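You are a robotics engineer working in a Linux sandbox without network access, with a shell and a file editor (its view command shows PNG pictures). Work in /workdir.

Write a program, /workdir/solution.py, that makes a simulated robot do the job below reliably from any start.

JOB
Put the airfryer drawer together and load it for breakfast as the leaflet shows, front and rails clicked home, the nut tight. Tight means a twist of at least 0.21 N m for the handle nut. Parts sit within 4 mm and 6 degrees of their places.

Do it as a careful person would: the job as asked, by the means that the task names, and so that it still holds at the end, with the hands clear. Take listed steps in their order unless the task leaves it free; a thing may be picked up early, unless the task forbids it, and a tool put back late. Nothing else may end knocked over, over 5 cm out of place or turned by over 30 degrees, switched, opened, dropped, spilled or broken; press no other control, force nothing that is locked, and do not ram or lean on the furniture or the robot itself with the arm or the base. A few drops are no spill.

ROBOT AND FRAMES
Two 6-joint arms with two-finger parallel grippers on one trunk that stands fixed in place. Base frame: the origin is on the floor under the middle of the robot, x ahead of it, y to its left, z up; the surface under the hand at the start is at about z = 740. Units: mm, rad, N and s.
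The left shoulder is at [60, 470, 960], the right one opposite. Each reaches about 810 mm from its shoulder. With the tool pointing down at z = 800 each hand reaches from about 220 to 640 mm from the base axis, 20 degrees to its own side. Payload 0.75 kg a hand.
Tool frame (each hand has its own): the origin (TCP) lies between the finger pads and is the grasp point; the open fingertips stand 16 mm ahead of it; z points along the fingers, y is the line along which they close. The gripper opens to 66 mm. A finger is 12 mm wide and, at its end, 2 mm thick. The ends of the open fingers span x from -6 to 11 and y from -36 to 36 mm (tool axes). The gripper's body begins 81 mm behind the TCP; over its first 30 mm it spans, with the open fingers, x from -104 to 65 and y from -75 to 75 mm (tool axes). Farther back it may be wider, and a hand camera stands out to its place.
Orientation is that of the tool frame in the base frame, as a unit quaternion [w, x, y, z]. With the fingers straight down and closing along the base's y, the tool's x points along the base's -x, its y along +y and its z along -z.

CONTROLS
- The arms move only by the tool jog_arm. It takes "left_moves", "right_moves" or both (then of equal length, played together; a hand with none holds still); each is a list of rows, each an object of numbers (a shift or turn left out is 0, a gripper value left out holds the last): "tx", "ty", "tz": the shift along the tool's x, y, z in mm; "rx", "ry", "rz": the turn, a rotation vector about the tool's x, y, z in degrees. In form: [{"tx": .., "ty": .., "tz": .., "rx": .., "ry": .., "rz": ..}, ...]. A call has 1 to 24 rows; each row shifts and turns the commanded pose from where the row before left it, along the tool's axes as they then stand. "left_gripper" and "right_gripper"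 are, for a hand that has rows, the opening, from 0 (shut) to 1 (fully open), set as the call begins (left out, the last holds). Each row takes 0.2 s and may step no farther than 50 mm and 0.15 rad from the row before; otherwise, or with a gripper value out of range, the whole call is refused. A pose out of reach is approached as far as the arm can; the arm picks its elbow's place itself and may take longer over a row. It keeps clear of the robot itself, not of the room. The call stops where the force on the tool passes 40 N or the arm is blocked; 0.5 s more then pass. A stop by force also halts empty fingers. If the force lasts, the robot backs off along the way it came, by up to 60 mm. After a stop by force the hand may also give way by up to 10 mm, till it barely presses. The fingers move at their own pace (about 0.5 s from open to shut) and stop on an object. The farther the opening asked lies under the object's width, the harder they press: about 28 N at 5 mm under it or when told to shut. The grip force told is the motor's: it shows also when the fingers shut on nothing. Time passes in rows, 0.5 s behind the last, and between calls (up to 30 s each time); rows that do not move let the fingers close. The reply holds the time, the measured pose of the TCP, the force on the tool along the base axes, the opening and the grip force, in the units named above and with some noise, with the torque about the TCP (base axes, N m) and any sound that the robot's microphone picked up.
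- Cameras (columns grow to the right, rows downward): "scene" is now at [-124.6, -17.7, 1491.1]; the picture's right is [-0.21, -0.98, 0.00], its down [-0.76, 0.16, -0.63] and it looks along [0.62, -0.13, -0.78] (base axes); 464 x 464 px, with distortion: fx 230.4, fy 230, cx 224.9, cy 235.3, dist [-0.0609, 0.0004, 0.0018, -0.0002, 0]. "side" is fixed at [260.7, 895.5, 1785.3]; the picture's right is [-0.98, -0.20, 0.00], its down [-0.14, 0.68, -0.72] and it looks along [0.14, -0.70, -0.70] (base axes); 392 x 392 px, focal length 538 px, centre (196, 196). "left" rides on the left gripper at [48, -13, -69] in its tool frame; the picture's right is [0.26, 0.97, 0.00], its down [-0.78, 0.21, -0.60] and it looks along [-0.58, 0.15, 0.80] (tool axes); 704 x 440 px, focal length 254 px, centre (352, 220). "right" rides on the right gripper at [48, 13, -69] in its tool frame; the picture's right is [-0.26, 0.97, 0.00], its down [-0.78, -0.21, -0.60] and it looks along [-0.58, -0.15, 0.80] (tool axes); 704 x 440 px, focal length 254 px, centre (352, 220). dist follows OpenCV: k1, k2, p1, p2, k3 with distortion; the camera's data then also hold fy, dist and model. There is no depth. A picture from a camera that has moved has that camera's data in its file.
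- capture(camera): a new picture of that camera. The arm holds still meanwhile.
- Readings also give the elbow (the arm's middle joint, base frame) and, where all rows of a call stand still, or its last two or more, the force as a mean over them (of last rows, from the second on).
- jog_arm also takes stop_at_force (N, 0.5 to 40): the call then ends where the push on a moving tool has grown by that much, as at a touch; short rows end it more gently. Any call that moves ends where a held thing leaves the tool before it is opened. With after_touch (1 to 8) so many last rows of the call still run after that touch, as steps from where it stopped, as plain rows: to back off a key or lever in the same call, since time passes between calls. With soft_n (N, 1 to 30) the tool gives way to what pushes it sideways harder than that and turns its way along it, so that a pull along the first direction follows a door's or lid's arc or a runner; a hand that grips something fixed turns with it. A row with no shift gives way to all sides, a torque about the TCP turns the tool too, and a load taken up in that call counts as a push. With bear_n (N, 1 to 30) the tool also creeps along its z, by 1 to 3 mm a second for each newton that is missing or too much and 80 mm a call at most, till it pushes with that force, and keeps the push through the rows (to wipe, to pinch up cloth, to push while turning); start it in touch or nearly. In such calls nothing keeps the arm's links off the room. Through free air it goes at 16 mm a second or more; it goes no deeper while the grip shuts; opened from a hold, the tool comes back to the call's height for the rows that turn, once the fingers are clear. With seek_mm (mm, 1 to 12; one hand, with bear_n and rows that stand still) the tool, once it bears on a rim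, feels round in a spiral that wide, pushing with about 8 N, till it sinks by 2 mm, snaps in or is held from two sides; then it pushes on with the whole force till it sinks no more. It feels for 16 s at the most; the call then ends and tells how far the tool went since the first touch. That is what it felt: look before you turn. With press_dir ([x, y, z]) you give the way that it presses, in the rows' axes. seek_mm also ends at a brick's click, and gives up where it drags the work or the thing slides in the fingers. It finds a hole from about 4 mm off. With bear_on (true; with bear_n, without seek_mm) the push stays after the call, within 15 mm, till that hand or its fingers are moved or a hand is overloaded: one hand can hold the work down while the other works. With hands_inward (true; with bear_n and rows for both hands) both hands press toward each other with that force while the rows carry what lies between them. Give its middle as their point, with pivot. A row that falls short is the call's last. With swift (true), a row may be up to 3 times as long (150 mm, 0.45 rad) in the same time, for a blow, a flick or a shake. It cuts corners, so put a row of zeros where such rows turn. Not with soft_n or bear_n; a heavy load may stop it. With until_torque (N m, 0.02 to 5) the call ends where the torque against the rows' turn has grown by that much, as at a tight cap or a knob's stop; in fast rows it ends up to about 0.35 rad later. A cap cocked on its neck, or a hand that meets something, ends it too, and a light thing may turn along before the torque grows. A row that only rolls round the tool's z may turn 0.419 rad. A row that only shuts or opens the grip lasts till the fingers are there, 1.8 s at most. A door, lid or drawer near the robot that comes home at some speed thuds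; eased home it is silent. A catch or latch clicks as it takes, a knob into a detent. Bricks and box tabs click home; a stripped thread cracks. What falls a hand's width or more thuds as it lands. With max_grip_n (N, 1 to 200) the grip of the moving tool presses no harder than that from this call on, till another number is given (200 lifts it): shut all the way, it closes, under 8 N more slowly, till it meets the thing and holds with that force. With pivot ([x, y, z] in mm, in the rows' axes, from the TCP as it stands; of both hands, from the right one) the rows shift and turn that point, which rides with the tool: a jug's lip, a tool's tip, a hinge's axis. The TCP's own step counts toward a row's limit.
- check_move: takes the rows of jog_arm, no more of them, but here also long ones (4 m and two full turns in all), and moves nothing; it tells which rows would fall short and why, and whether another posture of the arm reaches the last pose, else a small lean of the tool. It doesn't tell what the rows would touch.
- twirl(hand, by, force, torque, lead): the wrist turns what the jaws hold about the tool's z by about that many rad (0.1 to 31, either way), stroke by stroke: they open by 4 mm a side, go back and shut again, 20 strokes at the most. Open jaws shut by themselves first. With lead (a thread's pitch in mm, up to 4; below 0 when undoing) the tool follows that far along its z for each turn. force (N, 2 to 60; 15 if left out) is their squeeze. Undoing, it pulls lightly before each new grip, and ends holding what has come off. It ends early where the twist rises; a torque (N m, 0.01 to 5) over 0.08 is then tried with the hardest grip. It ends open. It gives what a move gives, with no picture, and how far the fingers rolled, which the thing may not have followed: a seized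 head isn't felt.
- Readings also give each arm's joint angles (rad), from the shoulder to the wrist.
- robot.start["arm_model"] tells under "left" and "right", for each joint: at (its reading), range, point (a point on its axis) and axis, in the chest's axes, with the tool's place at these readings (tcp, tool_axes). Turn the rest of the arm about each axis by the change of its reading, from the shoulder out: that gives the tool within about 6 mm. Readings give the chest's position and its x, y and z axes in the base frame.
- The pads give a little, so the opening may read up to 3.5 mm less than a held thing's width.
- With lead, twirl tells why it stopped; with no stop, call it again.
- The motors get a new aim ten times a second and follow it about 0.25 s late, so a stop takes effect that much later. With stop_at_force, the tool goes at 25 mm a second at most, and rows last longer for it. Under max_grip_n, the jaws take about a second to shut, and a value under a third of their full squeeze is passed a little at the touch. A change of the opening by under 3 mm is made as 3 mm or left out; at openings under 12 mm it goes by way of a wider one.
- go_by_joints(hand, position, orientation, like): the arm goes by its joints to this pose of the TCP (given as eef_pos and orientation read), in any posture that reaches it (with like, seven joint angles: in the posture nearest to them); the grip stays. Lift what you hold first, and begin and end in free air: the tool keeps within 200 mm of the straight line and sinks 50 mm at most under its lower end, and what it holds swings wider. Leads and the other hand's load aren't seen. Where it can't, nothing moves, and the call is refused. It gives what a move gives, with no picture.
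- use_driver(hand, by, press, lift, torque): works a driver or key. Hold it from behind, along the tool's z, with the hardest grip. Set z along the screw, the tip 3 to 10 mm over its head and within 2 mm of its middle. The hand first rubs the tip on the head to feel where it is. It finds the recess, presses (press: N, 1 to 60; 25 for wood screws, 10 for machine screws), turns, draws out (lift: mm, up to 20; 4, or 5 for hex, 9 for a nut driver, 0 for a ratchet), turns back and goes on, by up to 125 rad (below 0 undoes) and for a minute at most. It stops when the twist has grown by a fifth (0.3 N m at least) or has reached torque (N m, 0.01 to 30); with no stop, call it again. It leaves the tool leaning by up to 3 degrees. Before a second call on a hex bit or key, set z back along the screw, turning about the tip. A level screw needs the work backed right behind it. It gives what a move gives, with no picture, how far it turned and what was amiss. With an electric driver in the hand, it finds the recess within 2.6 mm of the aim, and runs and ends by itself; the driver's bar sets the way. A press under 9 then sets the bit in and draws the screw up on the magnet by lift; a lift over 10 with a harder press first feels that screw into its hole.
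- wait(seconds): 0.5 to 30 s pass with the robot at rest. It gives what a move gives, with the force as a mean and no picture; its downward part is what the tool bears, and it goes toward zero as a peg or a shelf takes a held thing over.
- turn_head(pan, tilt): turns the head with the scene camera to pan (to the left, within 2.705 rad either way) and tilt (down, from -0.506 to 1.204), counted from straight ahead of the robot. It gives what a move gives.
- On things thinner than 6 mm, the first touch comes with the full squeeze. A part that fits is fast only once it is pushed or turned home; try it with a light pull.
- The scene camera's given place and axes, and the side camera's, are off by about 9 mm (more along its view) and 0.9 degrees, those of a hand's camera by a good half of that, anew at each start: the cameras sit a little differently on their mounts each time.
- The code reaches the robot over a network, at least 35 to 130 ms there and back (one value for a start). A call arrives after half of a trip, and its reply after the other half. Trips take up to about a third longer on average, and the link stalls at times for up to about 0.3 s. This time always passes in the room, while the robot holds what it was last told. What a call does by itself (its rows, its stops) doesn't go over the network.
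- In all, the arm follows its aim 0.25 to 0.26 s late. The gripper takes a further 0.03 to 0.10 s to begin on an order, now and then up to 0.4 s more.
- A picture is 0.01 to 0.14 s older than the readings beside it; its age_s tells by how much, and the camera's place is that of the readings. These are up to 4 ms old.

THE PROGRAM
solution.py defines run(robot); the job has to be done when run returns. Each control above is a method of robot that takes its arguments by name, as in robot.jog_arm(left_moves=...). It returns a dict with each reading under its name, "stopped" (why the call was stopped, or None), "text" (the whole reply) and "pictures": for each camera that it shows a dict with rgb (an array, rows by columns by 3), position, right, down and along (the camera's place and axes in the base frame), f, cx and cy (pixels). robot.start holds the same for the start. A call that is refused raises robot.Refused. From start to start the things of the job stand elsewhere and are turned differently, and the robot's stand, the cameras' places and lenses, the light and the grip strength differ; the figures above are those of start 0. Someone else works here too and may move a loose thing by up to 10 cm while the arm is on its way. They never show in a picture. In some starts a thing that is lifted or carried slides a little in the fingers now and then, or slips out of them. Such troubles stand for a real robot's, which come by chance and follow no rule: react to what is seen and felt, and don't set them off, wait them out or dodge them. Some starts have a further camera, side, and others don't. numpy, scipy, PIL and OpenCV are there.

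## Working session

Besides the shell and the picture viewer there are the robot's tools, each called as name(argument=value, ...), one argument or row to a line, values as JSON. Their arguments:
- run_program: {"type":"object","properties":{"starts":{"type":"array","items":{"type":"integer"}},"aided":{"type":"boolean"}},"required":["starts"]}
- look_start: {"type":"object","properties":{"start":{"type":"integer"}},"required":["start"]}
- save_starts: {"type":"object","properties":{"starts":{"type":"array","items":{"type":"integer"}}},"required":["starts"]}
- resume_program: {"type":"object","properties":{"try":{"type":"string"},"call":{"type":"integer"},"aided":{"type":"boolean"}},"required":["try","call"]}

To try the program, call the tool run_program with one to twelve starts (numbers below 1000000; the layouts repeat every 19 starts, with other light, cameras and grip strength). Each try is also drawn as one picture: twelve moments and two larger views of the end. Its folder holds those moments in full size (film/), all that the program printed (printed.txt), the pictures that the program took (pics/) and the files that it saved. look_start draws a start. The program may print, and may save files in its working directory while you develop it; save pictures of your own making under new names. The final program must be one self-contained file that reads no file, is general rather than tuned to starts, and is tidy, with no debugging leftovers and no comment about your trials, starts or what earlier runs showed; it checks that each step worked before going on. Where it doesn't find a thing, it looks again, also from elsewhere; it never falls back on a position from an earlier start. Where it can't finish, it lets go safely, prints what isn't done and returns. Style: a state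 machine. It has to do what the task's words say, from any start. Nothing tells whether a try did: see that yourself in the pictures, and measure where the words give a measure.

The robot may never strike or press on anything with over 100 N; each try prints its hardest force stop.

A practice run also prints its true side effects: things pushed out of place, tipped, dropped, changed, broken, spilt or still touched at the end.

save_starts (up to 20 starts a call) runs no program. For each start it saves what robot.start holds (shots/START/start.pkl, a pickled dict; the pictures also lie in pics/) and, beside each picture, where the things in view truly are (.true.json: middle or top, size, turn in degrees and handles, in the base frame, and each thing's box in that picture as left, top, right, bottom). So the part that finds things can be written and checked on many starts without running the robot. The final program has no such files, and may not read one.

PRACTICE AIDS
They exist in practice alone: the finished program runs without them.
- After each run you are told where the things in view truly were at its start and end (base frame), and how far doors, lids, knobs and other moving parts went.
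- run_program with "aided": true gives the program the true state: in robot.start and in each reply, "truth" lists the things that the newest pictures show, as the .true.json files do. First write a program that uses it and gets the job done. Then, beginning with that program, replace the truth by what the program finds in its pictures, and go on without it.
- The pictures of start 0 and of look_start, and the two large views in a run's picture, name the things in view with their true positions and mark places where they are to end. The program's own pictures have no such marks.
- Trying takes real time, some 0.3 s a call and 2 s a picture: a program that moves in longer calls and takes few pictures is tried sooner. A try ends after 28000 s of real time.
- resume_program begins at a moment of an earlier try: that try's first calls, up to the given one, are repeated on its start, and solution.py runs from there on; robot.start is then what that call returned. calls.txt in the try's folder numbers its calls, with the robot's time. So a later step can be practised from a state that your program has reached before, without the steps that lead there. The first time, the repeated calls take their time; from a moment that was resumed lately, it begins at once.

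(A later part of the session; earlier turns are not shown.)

View /workdir/runs/056_start426/film.png

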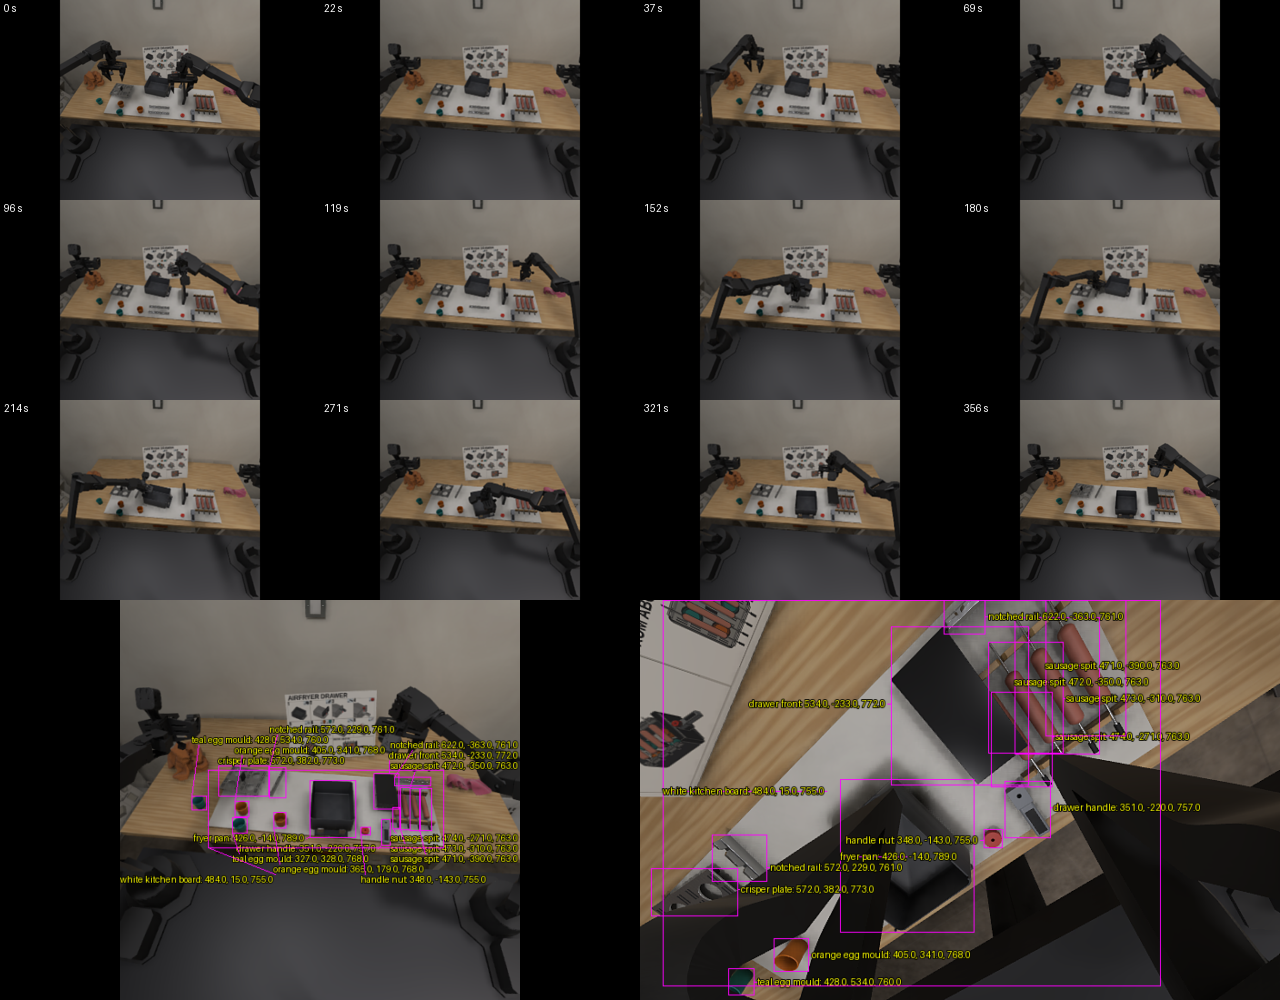

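```bash
cd /workdir/src; wc -l *.py; cat c_parts.py j_grasp.py
```

```text
   104 a_geom.py
   153 b_shape.py
   144 c_parts.py
   188 d_arm.py
   216 e_world.py
   222 f_sight.py
   119 g_world.py
   343 h_find.py
   159 i_move.py
    65 j_grasp.py
   404 k_plan.py
   382 l_hands.py
   495 m_job.py
  2994 total
# ---------------------------------------------------------------- the parts, each with its origin at its foot

TABLE_TOP, BOARD_TOP = 740., 748.
BOARD_HALF = np.array([450., 165.])
RACK_MIDDLE, RACK_HALF, RACK_RISE = np.array([345., 0.]), np.array([83., 40.]), 4.


def pan_shape():
    s = Shape(4.).outline(np.vstack([round_rectangle(94.9 - k, 79.9 - k, 11.5 - k, z)
                                     for k, z in ((5.5, 0), (1.6, 1.6), (0, 5.5), (0, 77.7))]), tone=-1)
    for k in (1, -1):
        s.block(box(-86.5, 86.5, k * 79.5, k * 77.5, 3, 77.6)).block(box(k * 94.5, k * 92.5, -71.5, 71.5, 3, 77.6))
        s.solid(box(105.5, 109.5, k * 28.2, k * 51.8, 9.8, 35.4))
        for j in (1, -1):
            s.block([(j * x, k * y, z) for x, y in ((94.5, 71.5), (91.5, 76.5), (86.5, 79.5), (86.5, 77.5), (92.5, 71.5))
                     for z in (3, 77.6)])
            s.block(box(j * 81.2, j * 84.6, k * 77, k * 80, 77.6, 83))
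    return s.block(box(-92.5, 92.5, -77.5, 77.5, 2, 3)).solid(box(93, 118, -62, 62, 0, 9.8), tone=-1).done()


def front_shape():
    s = Shape(4.).solid(box(-9.8, 9.7, -84.95, 84.95, -.3, 83.9), tone=-1).solid(box(9, 37.5, -13.5, 13.5, 22.5, 44), tone=-1)
    s.solid(lathe((2.7, 44), (2.7, 74.3), x=26.4, n=12), crease=0)
    return s.mark([(10, y, z) for y, z in ((-80, 72), (80, 72), (80, 79), (-80, 79))], (1, 0, 0), tone=1).done()


def handle_shape():
    shaft = np.vstack([round_rectangle(12.3 - k, 8.9 - k, 4.8 - k, x, n=4)[:, [2, 0, 1]] + [0, 0, 8.9]
                       for x, k in ((19.6, 0), (80.6, 0), (84, 1.5), (85.4, 4.5))])
    s = Shape(3.).solid(box(-14.5, 20.3, -13.9, 13.9, 0, 17.6), tone=-1).solid(shaft, tone=-1, crease=0)
    s.mark(ring(3.7, 17.6, n=12), tone=-1).mark(ring(3.7, 0, n=12), -UP, tone=-1)
    return s.mark(rectangle(30.4, 78.35, -7.95, 7.95, 17.9), tone=-1).done()


def nut_shape():
    s = Shape(3.).solid(lathe((14.95, 4.3), (14.95, 14.8))).block(lathe((7, 0), (7, 4.3), n=12))
    return s.mark(ring(3.25, 14.8, n=12), tone=-1).mark(ring(3.2, 0, n=12), -UP, tone=-1).done()


def plate_shape():
    s = Shape(4.).solid(box(-88.05, 88.05, -73.1, 73.1, 12, 15)).solid(box(-4.1, 4.1, -14.3, 14.3, 15, 49.8), tone=-1)
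    for i, j in itertools.product((1, -1), repeat=2):
        s.mark(ring(21.5, 15, 45 * i, 36.1 * j)).block(box(78 * i, 82 * i, 63 * j, 67 * j, 0, 12))
    return s.done()


def mould_shape():
    s = Shape(3.).solid(lathe((19.7, 0), (20.45, 20)), seam=20).solid(lathe((20.45, 20), (23.9, 39.4)), seam=20)
    return s.mark(ring(21., 39.5)).done()


def rail_shape():
    s = Shape(3.).solid(box(-80, 80, -5.3, 5.3, 0, 16))
    for a, b in zip((None, -60, -20, 20, 60), (-60, -20, 20, 60, None)):
        side = [(-80, 16), (-80, 26)] if a is None else [(a + 3, 16), (a + 3, 21), (a + 7, 26)]
        side += [(80, 16), (80, 26)] if b is None else [(b - 3, 16), (b - 3, 21), (b - 7, 26)]
        s.solid([(x, y, z) for x, z in side for y in (-1.9, 1.9)])
    return s.done()


def spit_shape():
    """Unlike the other parts, a spit has its origin in the middle of its sausage. Its axis is y."""
    def along_y(*steps, n):
        return lathe(*steps, n=n)[:, [0, 2, 1]]
    s = Shape(4.).solid(along_y(*[(r, k * y) for k in (1, -1) for r, y in ((4, 56.2), (8.5, 53.3), (11.1, 48.5))], n=20), crease=0)
    return s.solid(along_y((1.5, -91.5), (1.5, 99.5), n=8)).solid(along_y((3.7, -108.5), (3.7, -91.5), n=12), tone=-1).done()


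def board_shape():
    """The board, with its origin on its top, and the two bars of the rack for the spits."""
    s = Shape(10.).solid(box(-450, 450, -165, 165, -8, 0), crease=0)
    return s.block(box(261, 429, -78.5, -71.5, 0, 23)).block(box(261, 429, 71.5, 78.5, 0, 23)).done()


def finger_shape(k):
    """The finger on the side k of the tool's y, with the grip shut."""
    def section(z, x0, x1, inner, outer):
        return [(x, k * y, z) for x in (x0, x1) for y in (inner, outer)]
    s = Shape().block(section(16, -3.4, 6.4, 0, 1.8) + section(-28, -19, 15.3, 4.3, 21))
    s.block(section(-28, -19, 15.3, 4.3, 21) + section(-40, -24, 21, 5, 32) + section(-81, -32, 24, 7, 42))
    return s.done()


def wrist_shape():
    s = Shape(10.).block(box(-104, 65, -75, 75, -111, -81)).block(box(-50, 50, -55, 55, -230, -111))
    return s.block(box(32, 66, -30, 30, -85, -62)).done()


FINGERS = {k: finger_shape(k) for k in (1, -1)}
WRIST = wrist_shape()
FOREARM_SHAPE = Shape(25.).block(box(-38, 38, -38, 38, -30, 320)).done()


def hand_bodies(T, width):
    return [(FINGERS[k], T @ pose((0, k * width / 2, 0))) for k in (1, -1)] + [(WRIST, T)]


# Straight edges of a finger as its camera sees them: two ends, and the way from the dark side to the light one.
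FINGER_EDGES = np.array([[(6.4, .05, 16), (-3.4, .05, 16), (0, 0, 1)],
                         [(-4.02, .21, 14), (-19.67, 4.48, -30), (-1, 0, 0)],
                         [(6.86, 2.66, 14), (14.69, 19.72, -25), (1, 0, 0)],
                         [(.78, 2.21, -5), (6.51, 4.86, -33), (1, 0, 0)],
                         [(-1.05, 2.24, -5), (-9.85, 4.59, -30), (-1, 0, 0)]])


class Kind:
    """What is known beforehand of a kind of part.

    spots are points inside it, which have its colour in any picture; rests are the turns in which it can lie on a
    top, each with the period of its look about the vertical (0 where it is round). Some parts look the same from
    both ends but for a dark patch at one of them: badge holds points on that. Round parts have an axis."""

    def __init__(self, name, shape, spots=(), rests=(), middle=None, badge=None, axis=None):
        self.name, self.shape, self.spots, self.badge = name, shape, np.array(spots, float).reshape(-1, 3), badge
        self.middle, self.axis = shape.centre if middle is None else np.array(middle, float), axis
        self.rests = []
        for R, period in rests:
            foot = R @ self.middle * [1, 1, 0] + UP * (shape.all @ R[2]).min()
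            self.rests.append((pose(-foot, R), period * DEG))
        self.period = self.rests[0][1] if rests else 2 * np.pi
        self.twins = [pose(R=rz(a)) for a in np.arange(0, 6.28, self.period or np.pi / 12)]
        self.passable = name in ('front', 'handle', 'rail', 'spit')

    def alike(self, A, B, within=3.):
        """Whether two poses put the part in about the same place."""
        ends = self.shape.centre + np.eye(3) * self.shape.radius / 3
        return min(np.linalg.norm(apply(A @ twin, ends) - apply(B, ends), axis=1).max() for twin in self.twins) < within


UPRIGHT = np.eye(3)
KINDS = {kind.name: kind for kind in (
    Kind('board', board_shape()),
    Kind('pan', pan_shape(), [(x, y, 30) for x in (-70, 0, 70) for y in (-55, 0, 55)], [(UPRIGHT, 360)], (0, 0, 30),
         np.mgrid[104:115:5, -20:21:5, 10:11].reshape(3, -1).T),
    Kind('front', front_shape(), [(0, y, z) for y in (-65, 0, 65) for z in (15, 55)],
         [(UPRIGHT, 360), (ry(-90 * DEG), 360), (ry(38.5 * DEG), 360), (ry(106.5 * DEG), 360)], (0, 0, 42)),
    Kind('handle', handle_shape(), [(x, 0, 9) for x in (12, 25, 45, 65, 78)], [(UPRIGHT, 360)]),
    Kind('nut', nut_shape(), [(x, y, 9) for x in (-7, 7) for y in (-7, 7)], [(UPRIGHT, 0)], axis=UP),
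    Kind('plate', plate_shape(), [(0, y, z) for y in (-7, 7) for z in (28, 40)], [(UPRIGHT, 180)]),
    Kind('mould', mould_shape(), [(x, y, z) for x, y, z in ((0, 0, 8), (12, 0, 30), (-12, 0, 30), (0, 12, 30), (0, -12, 30))],
         [(UPRIGHT, 0)], axis=UP),
    Kind('rail', rail_shape(), [(x, 0, 9) for x in (-70, -35, 0, 35, 70)], [(UPRIGHT, 180), (rx(90 * DEG), 360)]),
    Kind('spit', spit_shape(), [(0, y, 0) for y in (-44, -22, 0, 22, 44)], [(UPRIGHT, 360)], (0, 0, 0),
         np.mgrid[0:1, -105:-94:2, 0:1].reshape(3, -1).T, EY))}
# ---------------------------------------------------------------- ways to hold the parts

PAD = np.array([1.5, 0., 10.])


class Grasp:
    """The tool's pose in a part's frame, with the pads on point and closing along across.

    The fingers lean by tilt from the direction toward; they open by spare to take the part, and by slack at the least
    to let it go. Only some grasps serve to put the part into its seat; some have one finger inside the part, and in some
    the fingertips bear on a step of it. Some take the part askew about its x, and it turns straight as they shut."""

    def __init__(self, point, across, toward, tilt, width, spare, cost=0., squeeze=200., seats=True, inside=False, bears=False,
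                 askew=0., slack=9.):
        along = rot(across * tilt * DEG) @ toward
        R = np.c_[np.cross(across, along), across, along]
        self.T, self.point = pose(point - R @ PAD, R), np.array(point, float)
        self.take = pose(self.point) @ pose(R=rx(askew * DEG)) @ pose(-self.point) @ self.T
        self.width, self.opening, self.squeeze, self.seats = width, min(OPEN, width + spare), squeeze, seats
        self.release, self.inside, self.bears = width + slack, inside, bears
        self.cost = cost + (tilt / 40) ** 2 + abs(askew) / 15


def pinches(points, directions, width, spare, toward=(-UP,), most=50, cost=lambda point: 0., **how):
    return [Grasp(point, k * across, way, tilt, width, spare, cost(point), **how) for point in points for across in directions
            for way in toward for k in (1, -1) for tilt in range(-most, most + 1, 10)]


AROUND = [rz(a * DEG) @ EX for a in range(0, 180, 15)]
HANDLE_END = pinches([(68, 0, 10)], [EY], 24.4, 18, cost=lambda p: 1.5, seats=False)
POKES = pinches([(-9.8, 0, 10)], [EY, UP], 0., 30, [ry(-10 * DEG) @ EX], 20)
GRASPS = {
    'pan': (pinches([(x, k * 78.5, 64) for x in (0, -50, 50) for k in (1, -1)], [EY], 3., 22, cost=lambda p: abs(p[0]) / 80)
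            + pinches([(k * 93.5, y, 64) for y in (0, -40, 40) for k in (1, -1)], [EX], 3., 22, cost=lambda p: abs(p[1]) / 80)),
    'front': (pinches([(0, y, 76) for y in (0, -20, 20)], [EX], 19.6, 14, cost=lambda p: abs(p[1]) / 20, slack=6.)
              + pinches([(25, 0, 34)], [EY], 27., 16, [ry(-15 * DEG) @ -EX], seats=False)),
    'handle': [grasp for askew in (0, -18, 18) for grasp in
               pinches([(32, 0, 9), (32, 0, 13)], [EY], 24.4, 16, cost=lambda p: (p[2] - 9) / 6, askew=askew)] + HANDLE_END,
    'nut': pinches([(0, 0, 10)], AROUND, 29.4, 16, most=30),
    'plate': pinches([(0, 0, 39)], [EX], 7.8, 20) + pinches([(0, 0, 39)], [EY], 29.2, 18, cost=lambda p: .3),
    'mould': [grasp for a in range(0, 360, 15) for R in [rz(a * DEG)] for grasp in
              pinches([R @ (21.1, 0, 33)], [R @ ry(6 * DEG) @ EX], 4., 16, [R @ ry(6 * DEG) @ -UP], 30, inside=True)],
    'rail': (pinches([(x, 0, 11) for x in (0, -40, 40)], [EY], 11., 16, cost=lambda p: abs(p[0]) / 25)
             + pinches([(0, 0, 14)], [EY], 11., 9, cost=lambda p: 1.)
             + pinches([(0, 0, 24.5)], [EY], 3.8, 14, cost=lambda p: 2.5, bears=True)
             + [grasp for k in (1, -1) for grasp in
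                pinches([(x, k * 2.5, 13) for x in (0, -40, 40)], [UP], 26., 14, [-k * EY], 40, seats=False)]),
    'spit': pinches([(0, y, .5) for y in (0, -20, 20)], [EX], 22., 10, cost=lambda p: abs(p[1]) / 20, squeeze=4.)}


def strain(hand, T):
    """How awkward it is for a hand to be at each of many poses; infinite where it can't."""
    arm = hand.arm
    q = arm.solve(T) - hand.known.x[hand.offset]
    span, trunk = np.maximum(arm.span(q), arm.stretch(T) - 4), np.full(T.shape[:-2], np.inf)
    usable = (span < REACH - 5) & np.all((q > JOINT_LOW + .1) & (q < JOINT_HIGH - .1), -1)
    near = usable & (np.minimum(T[..., 0, 3], T[..., 0, 3] - 170 * T[..., 0, 2]) < 320)
    trunk[near] = arm.trunk_gap(T[near])
    cost = ((np.maximum(0, span - 540) / 50) ** 2 + (np.maximum(0, span - 570) / 12) ** 2 + (np.maximum(0, 30 - trunk) / 12) ** 2
            + (q[..., 3] / 1.5) ** 2 + (q[..., 5] / 2.8) ** 4 + (np.maximum(0, .6 - q[..., 4]) / .3) ** 2)
    return np.where(usable & (trunk > 0), cost + 2 * hand.misgivings(T), np.inf)


def backed(T, way):
    return T @ pose((0, 0, -way))
```

```bash
cd /workdir/src; cat k_plan.py
```

```text
# ---------------------------------------------------------------- planning how a part gets to its place

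REGRASP = 3.
FAN = np.array([rz(a)[:2, 0] for a in np.arange(16) * np.pi / 8], np.float32)


class Plan:
    """A hand takes a part with a grasp, perhaps passes it on at a meeting, and it ends at target."""

    def __init__(self, cost, part, hand, grasp, twin, target, meeting=None, second=None):
        self.cost, self.part, self.hand, self.grasp, self.start = cost, part, hand, grasp, part.T @ twin
        self.target, self.meeting, self.second, self.final = target, meeting, second, False


def cheapest(*plans):
    return min((plan for plan in plans if plan), key=lambda plan: plan.cost, default=None)


def in_order(costs, most):
    """The indices of the lowest finite costs, the lowest first."""
    order = np.argsort(costs, axis=None)[:most]
    return zip(*np.unravel_index(order[np.isfinite(costs.ravel()[order])], costs.shape))


def efforts(hand, grasps, poses, rise, taking=False):
    """For each pose of a part and each grasp, how awkward it is to hold or take the part there, and so high above."""
    T = np.asarray(poses)[:, None] @ np.array([grasp.take if taking else grasp.T for grasp in grasps])
    costs, near = np.full(T.shape[:2], np.inf), hand.arm.stretch(T) < REACH
    costs[near] = strain(hand, T[near])
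    if rise:
        costs[near] += np.where(np.isfinite(strain(hand, lifted(T[near], rise))), 0, np.inf)
    return costs


def try_seats(world):
    """Notes for each seat the cost of each grasp, by the room that the parts before it leave to the fingers."""
    near = [(world.pan.shape, np.eye(4))]
    for part in world.leaflet:
        T, costs = part.seat.on(np.eye(4)), []
        for grasp in GRASPS[part.kind.name]:
            room = min(least_gap(hand_bodies(backed(T @ grasp.T, way), grasp.release), near, 6., 1.) for way in (0, 25))
            costs.append(grasp.cost + (6 - room) / 4 if grasp.seats and room >= 1 else np.inf)
        part.seat.costs = np.array(costs)
        near.append((part.shape, T))


def seating_efforts(hand, part, seats, chosen=True):
    """For each pose of its seat and each chosen grasp, how awkward it is to put a part in."""
    grasps, usable = GRASPS[part.kind.name], np.flatnonzero(np.isfinite(part.seat.costs) & chosen)
    costs = np.full((len(seats), len(grasps)), np.inf)
    costs[:, usable] = efforts(hand, [grasps[g] for g in usable], seats, part.seat.entry + 22)
    return costs + part.seat.costs


def tightness(world, hand, part, T, grasp, near, taking=False):
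    """A cost for how little room the fingers have to take or leave a part at T; infinite if there is none."""
    room, tool, width = (6., T @ grasp.take, grasp.opening) if taking else (6., T @ grasp.T, grasp.release)
    near = near + [(other.shape, T @ inv(part.T) @ other.T) for other in world.things if other.rides_on(part)]
    for way in (0, 25):
        bodies = hand.bodies(backed(tool, way), width)
        room = least_gap(bodies, near, room, .5)
        if room < .5 or not world.clear(bodies, [(world.board.shape, world.board.T)] + [(part.shape, T)] * (not grasp.inside), .2):
            return np.inf
    return (6 - room) / 4


def neighbours(world, part):
    return world.obstacles(but=(part, world.board), hands=())


def takes(world, part, hand):
    """For each grasp, the cost of taking a part from where it lies, and the twin of its pose that serves best."""
    grasps, twins, known, near = GRASPS[part.kind.name], part.kind.twins, {}, neighbours(world, part)
    if part.carried:
        return np.array([0 if grasp is hand.grasp else np.inf for grasp in grasps]), twins[:1] * len(grasps)
    costs = .5 * efforts(hand, grasps, part.T @ np.array(twins), 35, taking=True)
    for k, g in zip(*np.nonzero(np.isfinite(costs))):
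        key = np.round(twins[k] @ grasps[g].take + .0123, 2).tobytes()
        if key not in known:
            known[key] = tightness(world, hand, part, part.T @ twins[k], grasps[g], near, taking=True)
        costs[k, g] += known[key]
    return costs.min(0), [twins[k] for k in costs.argmin(0)]


def plan_direct(world, part, starts, targets, ends):
    """The best way for one hand; starts holds what takes tells, and ends the costs by target and grasp, for each hand."""
    grasps, near, best = GRASPS[part.kind.name], neighbours(world, part), None
    for hand, (costs, twins) in starts.items():
        total = costs + ends[hand]
        for t, g in in_order(total, 250):
            if best and total[t, g] >= best.cost:
                break
            cost = total[t, g] + tightness(world, hand, part, targets[t], grasps[g], near)
            if np.isfinite(cost):
                best = cheapest(best, Plan(cost, part, hand, grasps[g], twins[g], targets[t]))
    return best


def meetings(part):
    """Poses of a part in the air between the hands."""
    return np.array([pose((x, 0, 960), rz(yaw * DEG) @ ry(pitch * DEG) @ rx(roll * DEG)) @ pose(-part.kind.middle)
                     for x in (330, 400) for yaw in range(0, 360, 30) for pitch in (-25, 0, 25) for roll in range(0, 360, 45)])


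def plan_handover(world, part, starts, targets, ends):
    """The best way on which one hand passes a part to the other."""
    grasps, places, near, best = GRASPS[part.kind.name], meetings(part), neighbours(world, part), None
    there = {hand: efforts(hand, grasps, places, 0) for hand in world.hands.values()}
    tips, wrists = np.array([(grasp.point, apply(grasp.T, (-20, 0, -100))) for grasp in grasps]).swapaxes(0, 1)
    crowded = (np.linalg.norm(tips - tips[:, None], axis=2) < 30) | (np.linalg.norm(wrists - wrists[:, None], axis=2) < 155)
    for giver, (costs, twins) in starts.items():
        taker = world.other(giver)
        giving, taking = there[giver] + costs, there[taker] + ends[taker].min(0) + REGRASP
        pairs = np.array([(column[:, None] + taking).min(0) for column in giving.T])
        for a, b in in_order(np.where(crowded, np.inf, pairs), 1500):
            if best and pairs[a, b] >= best.cost:
                break
            first, second = grasps[a], grasps[b]
            place = places[np.argmin(giving[:, a] + taking[:, b])]
            if all(least_gap(giver.bodies(backed(place @ first.T, one), first.opening),
                             taker.bodies(backed(place @ second.T, other), second.opening), 12, 12) >= 12
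                   for one, other in ((0, 0), (0, 30), (30, 0))):
                for t, in in_order(ends[taker][:, b], 10):
                    cost = (pairs[a, b] + ends[taker][t, b] - ends[taker][:, b].min()
                            + tightness(world, taker, part, targets[t], second, near))
                    if np.isfinite(cost):
                        best = cheapest(best, Plan(cost, part, giver, first, twins[a], targets[t], place, second))
    return best


def plan_way(world, part, starts, targets, ends):
    plan = plan_direct(world, part, starts, targets, ends)
    if part.kind.passable and (plan is None or plan.cost > REGRASP + 1):
        plan = cheapest(plan, plan_handover(world, part, starts, targets, ends))
    return plan


def ground(corners, step=12.):
    """Points all over the ground that lies under a convex body."""
    rim = cv2.convexHull(corners[:, :2].astype(np.float32))[:, 0].astype(float)
    edge = np.vstack([np.linspace(a, b, int(np.linalg.norm(b - a) / step) + 2)[:-1] for a, b in zip(rim, np.roll(rim, -1, 0))])
    points = np.vstack([edge.mean(0) + (edge - edge.mean(0)) * share for share in (1, .66, .33)])
    return points[np.unique(np.round(points / step * 2), axis=0, return_index=True)[1]]


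def grounds(world, but):
    """The ground that each loose part takes up, and the rack."""
    taken = {part: ground(apply(part.T, part.shape.all)) for part in world.parts
             if part.found and part is not but and not part.rides_on(but) and not part.carried}
    taken[world.board] = ground(apply(world.board.T, np.vstack(world.board.shape.corners[1:])))
    return taken


def ground_gaps(corners, poses, points):
    """How far the ground under a convex body keeps from points, in each of many upright poses."""
    reach = (corners[:, :2] @ FAN.T).max(0).astype(np.float32)
    gaps = []
    for T in np.array_split(poses, len(poses) * len(points) // 20000 + 1):
        local = ((points - T[:, None, :2, 3]) @ T[:, :2, :2]).astype(np.float32)
        gaps.append((np.tensordot(FAN, local, (1, 2)) - reach[:, None, None]).max(0).min(1))
    return np.concatenate(gaps)


def free_spots(world, part, reserved):
    """Upright poses of a part on each half of the board, clear of the others and of reserved ground, and a cost for each."""
    B, taken = world.board.T, [reserved, *grounds(world, part).values()]
    corners = .75 * box(*np.c_[part.shape.low, part.shape.high].ravel())
    spots = [(part.came_from, 8.)] if part.carried and part.came_from is not None else []
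    for half in (1, -1):
        draws, found = world.rng.uniform((0, -1, -1), 1, (2500, 3)) * [half * BOARD_HALF[0], BOARD_HALF[1], np.pi], []
        for scatter in (1., .5, 0.):
            seen_as = nudged(part.kind.rests[0][0], np.c_[draws[:, :2], np.zeros((len(draws), 3)), draws[:, 2]])
            on_board = corners @ seen_as[:, :2, :3].transpose(0, 2, 1) + seen_as[:, None, :2, 3]
            usable = np.all(np.abs(on_board) < BOARD_HALF - 10, (1, 2)) & ((B @ seen_as)[:, 0, 3] < 630)
            draws, poses = draws[usable], B @ seen_as[usable]
            room = np.min([ground_gaps(part.shape.all, poses, points) for points in taken], 0)
            found += [(T, np.square(max(0, 45 - gap) / 18)) for T, gap in zip(poses, room) if gap > 12]
            if len(found) > 150:
                break
            best = draws[distinct(draws * [1, 1, part.shape.radius], room, 30, 40)]
            draws = np.repeat(best, 25, 0) + world.rng.normal(size=(25 * len(best), 3)) * scatter * [15, 15, .25]
        spots += sorted(found, key=lambda spot: spot[1])[:220]
    return np.array([T for T, _ in spots]), np.array([cost for _, cost in spots])


def plan_aside(world, part, starts, seatings, reserved, station):
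    """The best way to set a part down upright where it is out of the way, and easily taken once the pan is at its station."""
    spots, costs = free_spots(world, part, reserved)
    if not len(spots):
        return None
    grasps, hands = GRASPS[part.kind.name], list(starts)
    there = {hand: .5 * efforts(hand, grasps, spots, 35) for hand in hands}
    by_detour = min(each.min() for each in seatings.values()) + 2 * REGRASP if part.detours < 2 else np.inf
    onward = np.array([there[hand] + np.minimum(seatings[hand], by_detour) for hand in hands])
    near = [(world.pan.shape, station)] + [(other.shape, other.seat.on(station)) for other in world.leaflet[:world.leaflet.index(part)][:2]]
    for k, spot in enumerate(spots):
        costs[k] += next((onward[h, k, g] for h, g in in_order(onward[:, k], 8)
                          if least_gap(hands[h].bodies(spot @ grasps[g].take, grasps[g].opening), near, 12., 12.) >= 12), np.inf)
    from_above = [grasp.cost if grasp.T[2, 2] < -.3 else np.inf for grasp in grasps]
    return plan_way(world, part, starts, spots, {hand: there[hand] + from_above + costs[:, None] for hand in hands})


def on_its_face(part):
    return part.kind.name == 'front' and part.parent is None and part.T[2, 0] < -.9


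def rocking(T):
    """The poses of a front that lies on its face at T as it is rocked back over the edge of its boss."""
    edge, heading = np.array([37.5, 0, 22.5]), rz(np.arctan2(-T[0, 1], T[1, 1]))
    foot = np.r_[apply(T, edge)[:2], apply(T, KINDS['front'].shape.all)[:, 2].min()]
    return [T] + [pose(foot, heading @ ry(tilt * DEG)) @ pose(-edge) for tilt in range(90, 49, -10)]


def poking(T, poke):
    """The poses of the tool whose fingertips rock it so."""
    return np.array([pose(apply(step, poke.point) - apply(T, poke.point)) @ backed(T @ poke.T, 6) for step in rocking(T)])


def plan_rocking(world, front):
    """The best way to rock back a front that lies on its face, where no grasp takes it."""
    near, end = neighbours(world, front), rocking(front.T)[-1]
    if front.detours > 5 or least_gap([(front.shape, end)], near, 6., 6.) < 6:
        return None
    plans = [Plan(poke.cost + strain(hand, tools).max(), front, hand, poke, np.eye(4), end)
             for hand in world.hands.values() for poke in POKES for tools in [poking(front.T, poke)]
             if all(world.clear(hand.bodies(T, 0.), near, 6.) for T in tools)]
    return cheapest(*(plan for plan in plans if np.isfinite(plan.cost)))


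def plan_clearing(world, part, way, wanted=()):
    """The best way to take a part out of the way on which the pan is to be dragged, and off other ground that is wanted."""
    if on_its_face(part):
        return plan_rocking(world, part)
    starts = {hand: takes(world, part, hand) for hand in world.hands.values()}
    seatings = {hand: np.minimum(seating_efforts(hand, part, [part.seat.on(way[-1])]), 20) for hand in starts}
    reserved = np.vstack([ground(apply(T, world.pan.shape.all), 25) for T in way] + [drawer_ground(way[-1], part), *wanted])
    return plan_aside(world, part, starts, seatings, reserved, way[-1])


def plan_fitting(world, part):
    """The best way to put a part into its seat, or else somewhere from where it can be put there."""
    if on_its_face(part):
        return plan_rocking(world, part)
    starts, near = {hand: takes(world, part, hand) for hand in world.hands.values()}, neighbours(world, part)
    seatings = {hand: seating_efforts(hand, part, [part.seat.T]) for hand in starts}
    for hand, costs in seatings.items():
        for g in np.flatnonzero(np.isfinite(costs)):
            costs[0, g] += np.inf if np.isinf(tightness(world, hand, part, part.seat.T, GRASPS[part.kind.name][g], near)) else 0
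    plan = plan_way(world, part, starts, [part.seat.T], seatings)
    if plan:
        plan.final = True
    if part.detours < 6 and (plan is None or plan.cost > REGRASP + min(costs.min() for costs in seatings.values()) + 1):
        detour = plan_aside(world, part, starts, seatings, drawer_ground(world.pan.T, part), world.pan.T)
        if detour:
            detour.cost += REGRASP + 2 * part.detours
        plan = cheapest(plan, detour)
    return plan


def plan_making_room(world, part):
    """The best way to take away one of the nearest loose parts without which there would be a way for this one."""
    others = [other for other in world.parts if other.found and other.parent is None and other.detours < 4
              and other not in (part, world.pan, *world.spits)]
    plan, hidden = None, []
    for other in sorted(others, key=lambda other: np.linalg.norm(other.middle - part.middle)):
        hidden.append(other)
        other.found = False
        plan = plan_fitting(world, part)
        if plan:
            break
    for other in hidden:
        other.found = True
    if plan is None:
        return None
    wanted = [ground(apply(T, part.shape.all)) for T in (plan.start, plan.target)]
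    hidden.sort(key=lambda other: ground_gaps(other.shape.all, other.T[None], np.vstack(wanted))[0])
    return next(filter(None, (plan_clearing(world, other, [world.pan.T], wanted) for other in hidden[:3])), None)


# ---------------------------------------------------------------- planning where the pan goes

DRAWER = np.vstack([box(-95, 118, -85, 85, 0, 1), box(118, 222, -20, 20, 0, 1)])
STRIDE, SWING, FIRST_DRAG, SECOND_DRAG = 20., 15 * DEG, 1.2, 14.
CLEARING = {'rail': 1., 'mould': 2., 'nut': 2., 'handle': 2.5, 'front': 9., 'plate': 5., 'spit': 30., 'board': 99.}
DETOUR = {'rail': .5, 'mould': 3., 'nut': 3., 'handle': 3., 'front': 4., 'plate': 8., 'spit': 6.}


def elbow_room(part):
    """How far a loose part should lie from the drawer."""
    return 42. if part.kind.name == 'rail' else 16.


def drawer_ground(T, part):
    """The ground on which a part is not to be put with the drawer at T."""
    return ground(apply(T, (DRAWER[:, None] + np.c_[FAN, np.zeros(len(FAN))] * (elbow_room(part) - 8)).reshape(-1, 3)))


def nut_grips(seat):
    """The two poses of the tool from which the nut is turned, with the fingers clear of the front."""
    return np.array([seat @ pose((0, 0, 13), rz(a) @ DOWN) @ pose(-PAD * UP) for a in (np.pi, 0)])


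def fitting_costs(world, part, poses):
    """How awkward it would be to put a part in with the pan in each of many poses, with one grasp or by a detour."""
    seats, least, direct, anyhow = part.seat.on(poses), part.seat.costs.min(), [], []
    hands = sorted(world.hands.values(), key=lambda hand: np.linalg.norm(hand.arm.shoulder - part.middle))
    all_round = part.kind.period == 0 or not part.found
    for hand in hands[:1] if all_round else hands:
        taking = np.where(part.seat.costs < least + 1.05, 0, np.inf) if all_round else takes(world, part, hand)[0]
        seating = seating_efforts(hand, part, seats, np.isfinite(taking) | (part.seat.costs < least + 1.05))
        direct.append((taking + seating).min(1))
        anyhow.append(seating.min(1))
    return np.minimum(np.min(direct, 0), np.min(anyhow, 0) + DETOUR[part.kind.name] * (1 + part.stuck)) - least


def station_costs(world, poses):
    """How awkward the work that is left would be with the pan in each of many poses. It may be dragged on before it is loaded."""
    building, costs = (sum((np.minimum(fitting_costs(world, part, poses), 25 * (1 + part.stuck)) * (1.5 if part.seat.feel else 1)
                            for part in parts if not part.seated), np.zeros(len(poses)))
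                       for parts in (world.leaflet[:3], world.leaflet[3:]))
    if not world.nut_tight:
        grips = nut_grips(world.nut.seat.on(poses))
        turning = np.min([strain(hand, grips).min(0) for hand in world.hands.values()], 0)
        costs = np.minimum(costs, costs.min() + SECOND_DRAG + (costs - costs.min()) / 20) + building + np.minimum(turning, 30)
    seen_as = inv(world.board.T) @ poses
    pressed = np.array([(112, 0, 0), (-70, 78, 0), (70, 78, 0), (-70, -78, 0), (70, -78, 0)])[:, None]
    beyond = np.abs(np.sum(seen_as[:, :2, :3] * pressed[:, None], -1) + seen_as[:, :2, 3]) - BOARD_HALF
    return costs + np.maximum(beyond.max((0, 2)) + 4, 0) / 3


def plan_drag(world, fixed, reluctance, hemmed=None):
    """The way on which the pan is best dragged to where both hands can work in it, or else away from a part that it
    hems in, and the parts that are in that way."""
    pan, start = world.pan, world.pan.T
    origin = np.r_[start[:2, 3], yaw_of(start)]
    xs = range(min(0, int((355 - origin[0]) / STRIDE)), max(3, int((520 - origin[0]) / STRIDE) + 1))
    ys = range(min(-3, int((-160 - origin[1]) / STRIDE)), max(3, int((160 - origin[1]) / STRIDE)) + 1)
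    nodes = list(itertools.product(xs, ys, range(24)))
    index, places = {node: k for k, node in enumerate(nodes)}, origin + np.array(nodes) * [STRIDE, STRIDE, SWING]
    poses = nudged(pose((0, 0, BOARD_TOP)), np.c_[places[:, :2], np.zeros((len(nodes), 3)), places[:, 2]])
    first, taken = index[0, 0, 0], grounds(world, pan)
    body = np.vstack([apply(inv(start) @ thing.T, thing.shape.all) for thing in world.things if thing is pan or thing.rides_on(pan)])
    gone = np.linalg.norm(places[:, :2] - origin[:2], axis=1) + 100 * np.abs(wrap(places[:, 2] - origin[2]))
    gaps = np.array([ground_gaps(body, poses, points) for points in taken.values()])
    blocked, narrow = gaps < np.minimum(16, gaps[:, first, None] - 1 + .05 * gone), np.clip(1 - gaps / 36, 0, 1)
    behind = np.max((inv(world.board.T) @ poses)[:, 1] @ np.c_[body, np.ones(len(body))].T, 1)
    allowed = (behind < max(behind[first] + 5, BOARD_HALF[1] + 40)) & (places[:, 0] < max(origin[0], 600) + 1)
    if hemmed:
        stations = np.flatnonzero(gaps[list(taken).index(hemmed)] > 55)
        endings, crowded = dict.fromkeys(stations, 0.), dict(zip(stations, blocked[:, stations].T))
    else:
        stations = np.flatnonzero((places[:, 0] < 480) & (np.abs(places[:, 1]) < 100) | (np.arange(len(nodes)) == first))
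        endings = dict(zip(stations, station_costs(world, poses[stations])))
        crowded = dict(zip(stations, np.array([ground_gaps(DRAWER, poses[stations], points) < elbow_room(thing)
                                               for thing, points in taken.items()]).T))
    prices = np.array([CLEARING['board' if thing in (*fixed, hemmed) else thing.kind.name] for thing in taken])
    queue, reached, best = [(0., first, first, np.zeros(len(taken), bool))], {}, (np.inf, first, np.zeros(len(taken), bool))
    offers = {first: 0.}
    while queue and queue[0][0] < best[0]:
        cost, k, before, moved = heapq.heappop(queue)
        if k in reached:
            continue
        reached[k] = before
        if k in endings:
            total = cost + endings[k] + prices @ (crowded[k] & ~moved)
            best = (total, k, moved | crowded[k]) if total < best[0] else best
        for step in itertools.product((-1, 0, 1), repeat=3):
            n = index.get((nodes[k][0] + step[0], nodes[k][1] + step[1], (nodes[k][2] + step[2]) % 24))
            if n is not None and n not in reached and allowed[n]:
                far = 1 + max(0, places[n, 0] - 450) / 80
                offer = (cost + .04 * np.hypot(step[0], step[1]) + .07 * far * abs(step[2]) + reluctance * (k == first)
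                         + prices @ (blocked[:, n] & ~moved) + .15 * narrow[:, n] @ ~moved)
                if offer < offers.get(n, np.inf):
                    offers[n] = offer
                    heapq.heappush(queue, (offer, n, k, moved | blocked[:, n]))
    way = [best[1]]
    while way[-1] != first:
        way.append(reached[way[-1]])
    blockers = [thing for thing, moved in zip(taken, best[2]) if moved and thing not in (*fixed, hemmed)]
    return poses[way[::-1]], sorted(blockers, key=lambda thing: -CLEARING[thing.kind.name])


def hems_in(T, part):
    """Whether the pan at T leaves the fingers little room beside a part."""
    return ground_gaps(KINDS['pan'].shape.all, T[None], ground(apply(part.T, part.shape.all)))[0] < 42


def plan_pull(world, way):
    """The hand and the grasp that take the pan farthest along its way, and the part of the way that they cover."""
    pan, near, options = world.pan, neighbours(world, world.pan), []
    for hand in world.hands.values():
        grasps = GRASPS['pan']
        costs = efforts(hand, grasps, way, 5) + [grasp.cost for grasp in grasps]
        costs[0, np.isinf(efforts(hand, grasps, way[:1], 35)[0])] = np.inf
        rolls = hand.arm.solve(way[:, None] @ np.array([grasp.T for grasp in grasps]))
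        costs[1:][np.abs(np.diff(rolls, axis=0)).max(2) > .8] = np.inf
        worst = np.maximum.accumulate(costs)
        merits = .5 * worst - np.arange(len(way))[:, None] * 4 / len(way)
        for k, g in in_order(merits[1:], 400):
            options.append((merits[k + 1, g], len(options), hand, grasps[g], k + 2))
    for _, _, hand, grasp, n in sorted(options):
        if all(np.isfinite(tightness(world, hand, pan, T, grasp, near, taking=True)) for T in way[:n]):
            return hand, grasp, way[1:n]
    raise Trouble('neither hand can get hold of the pan')
```

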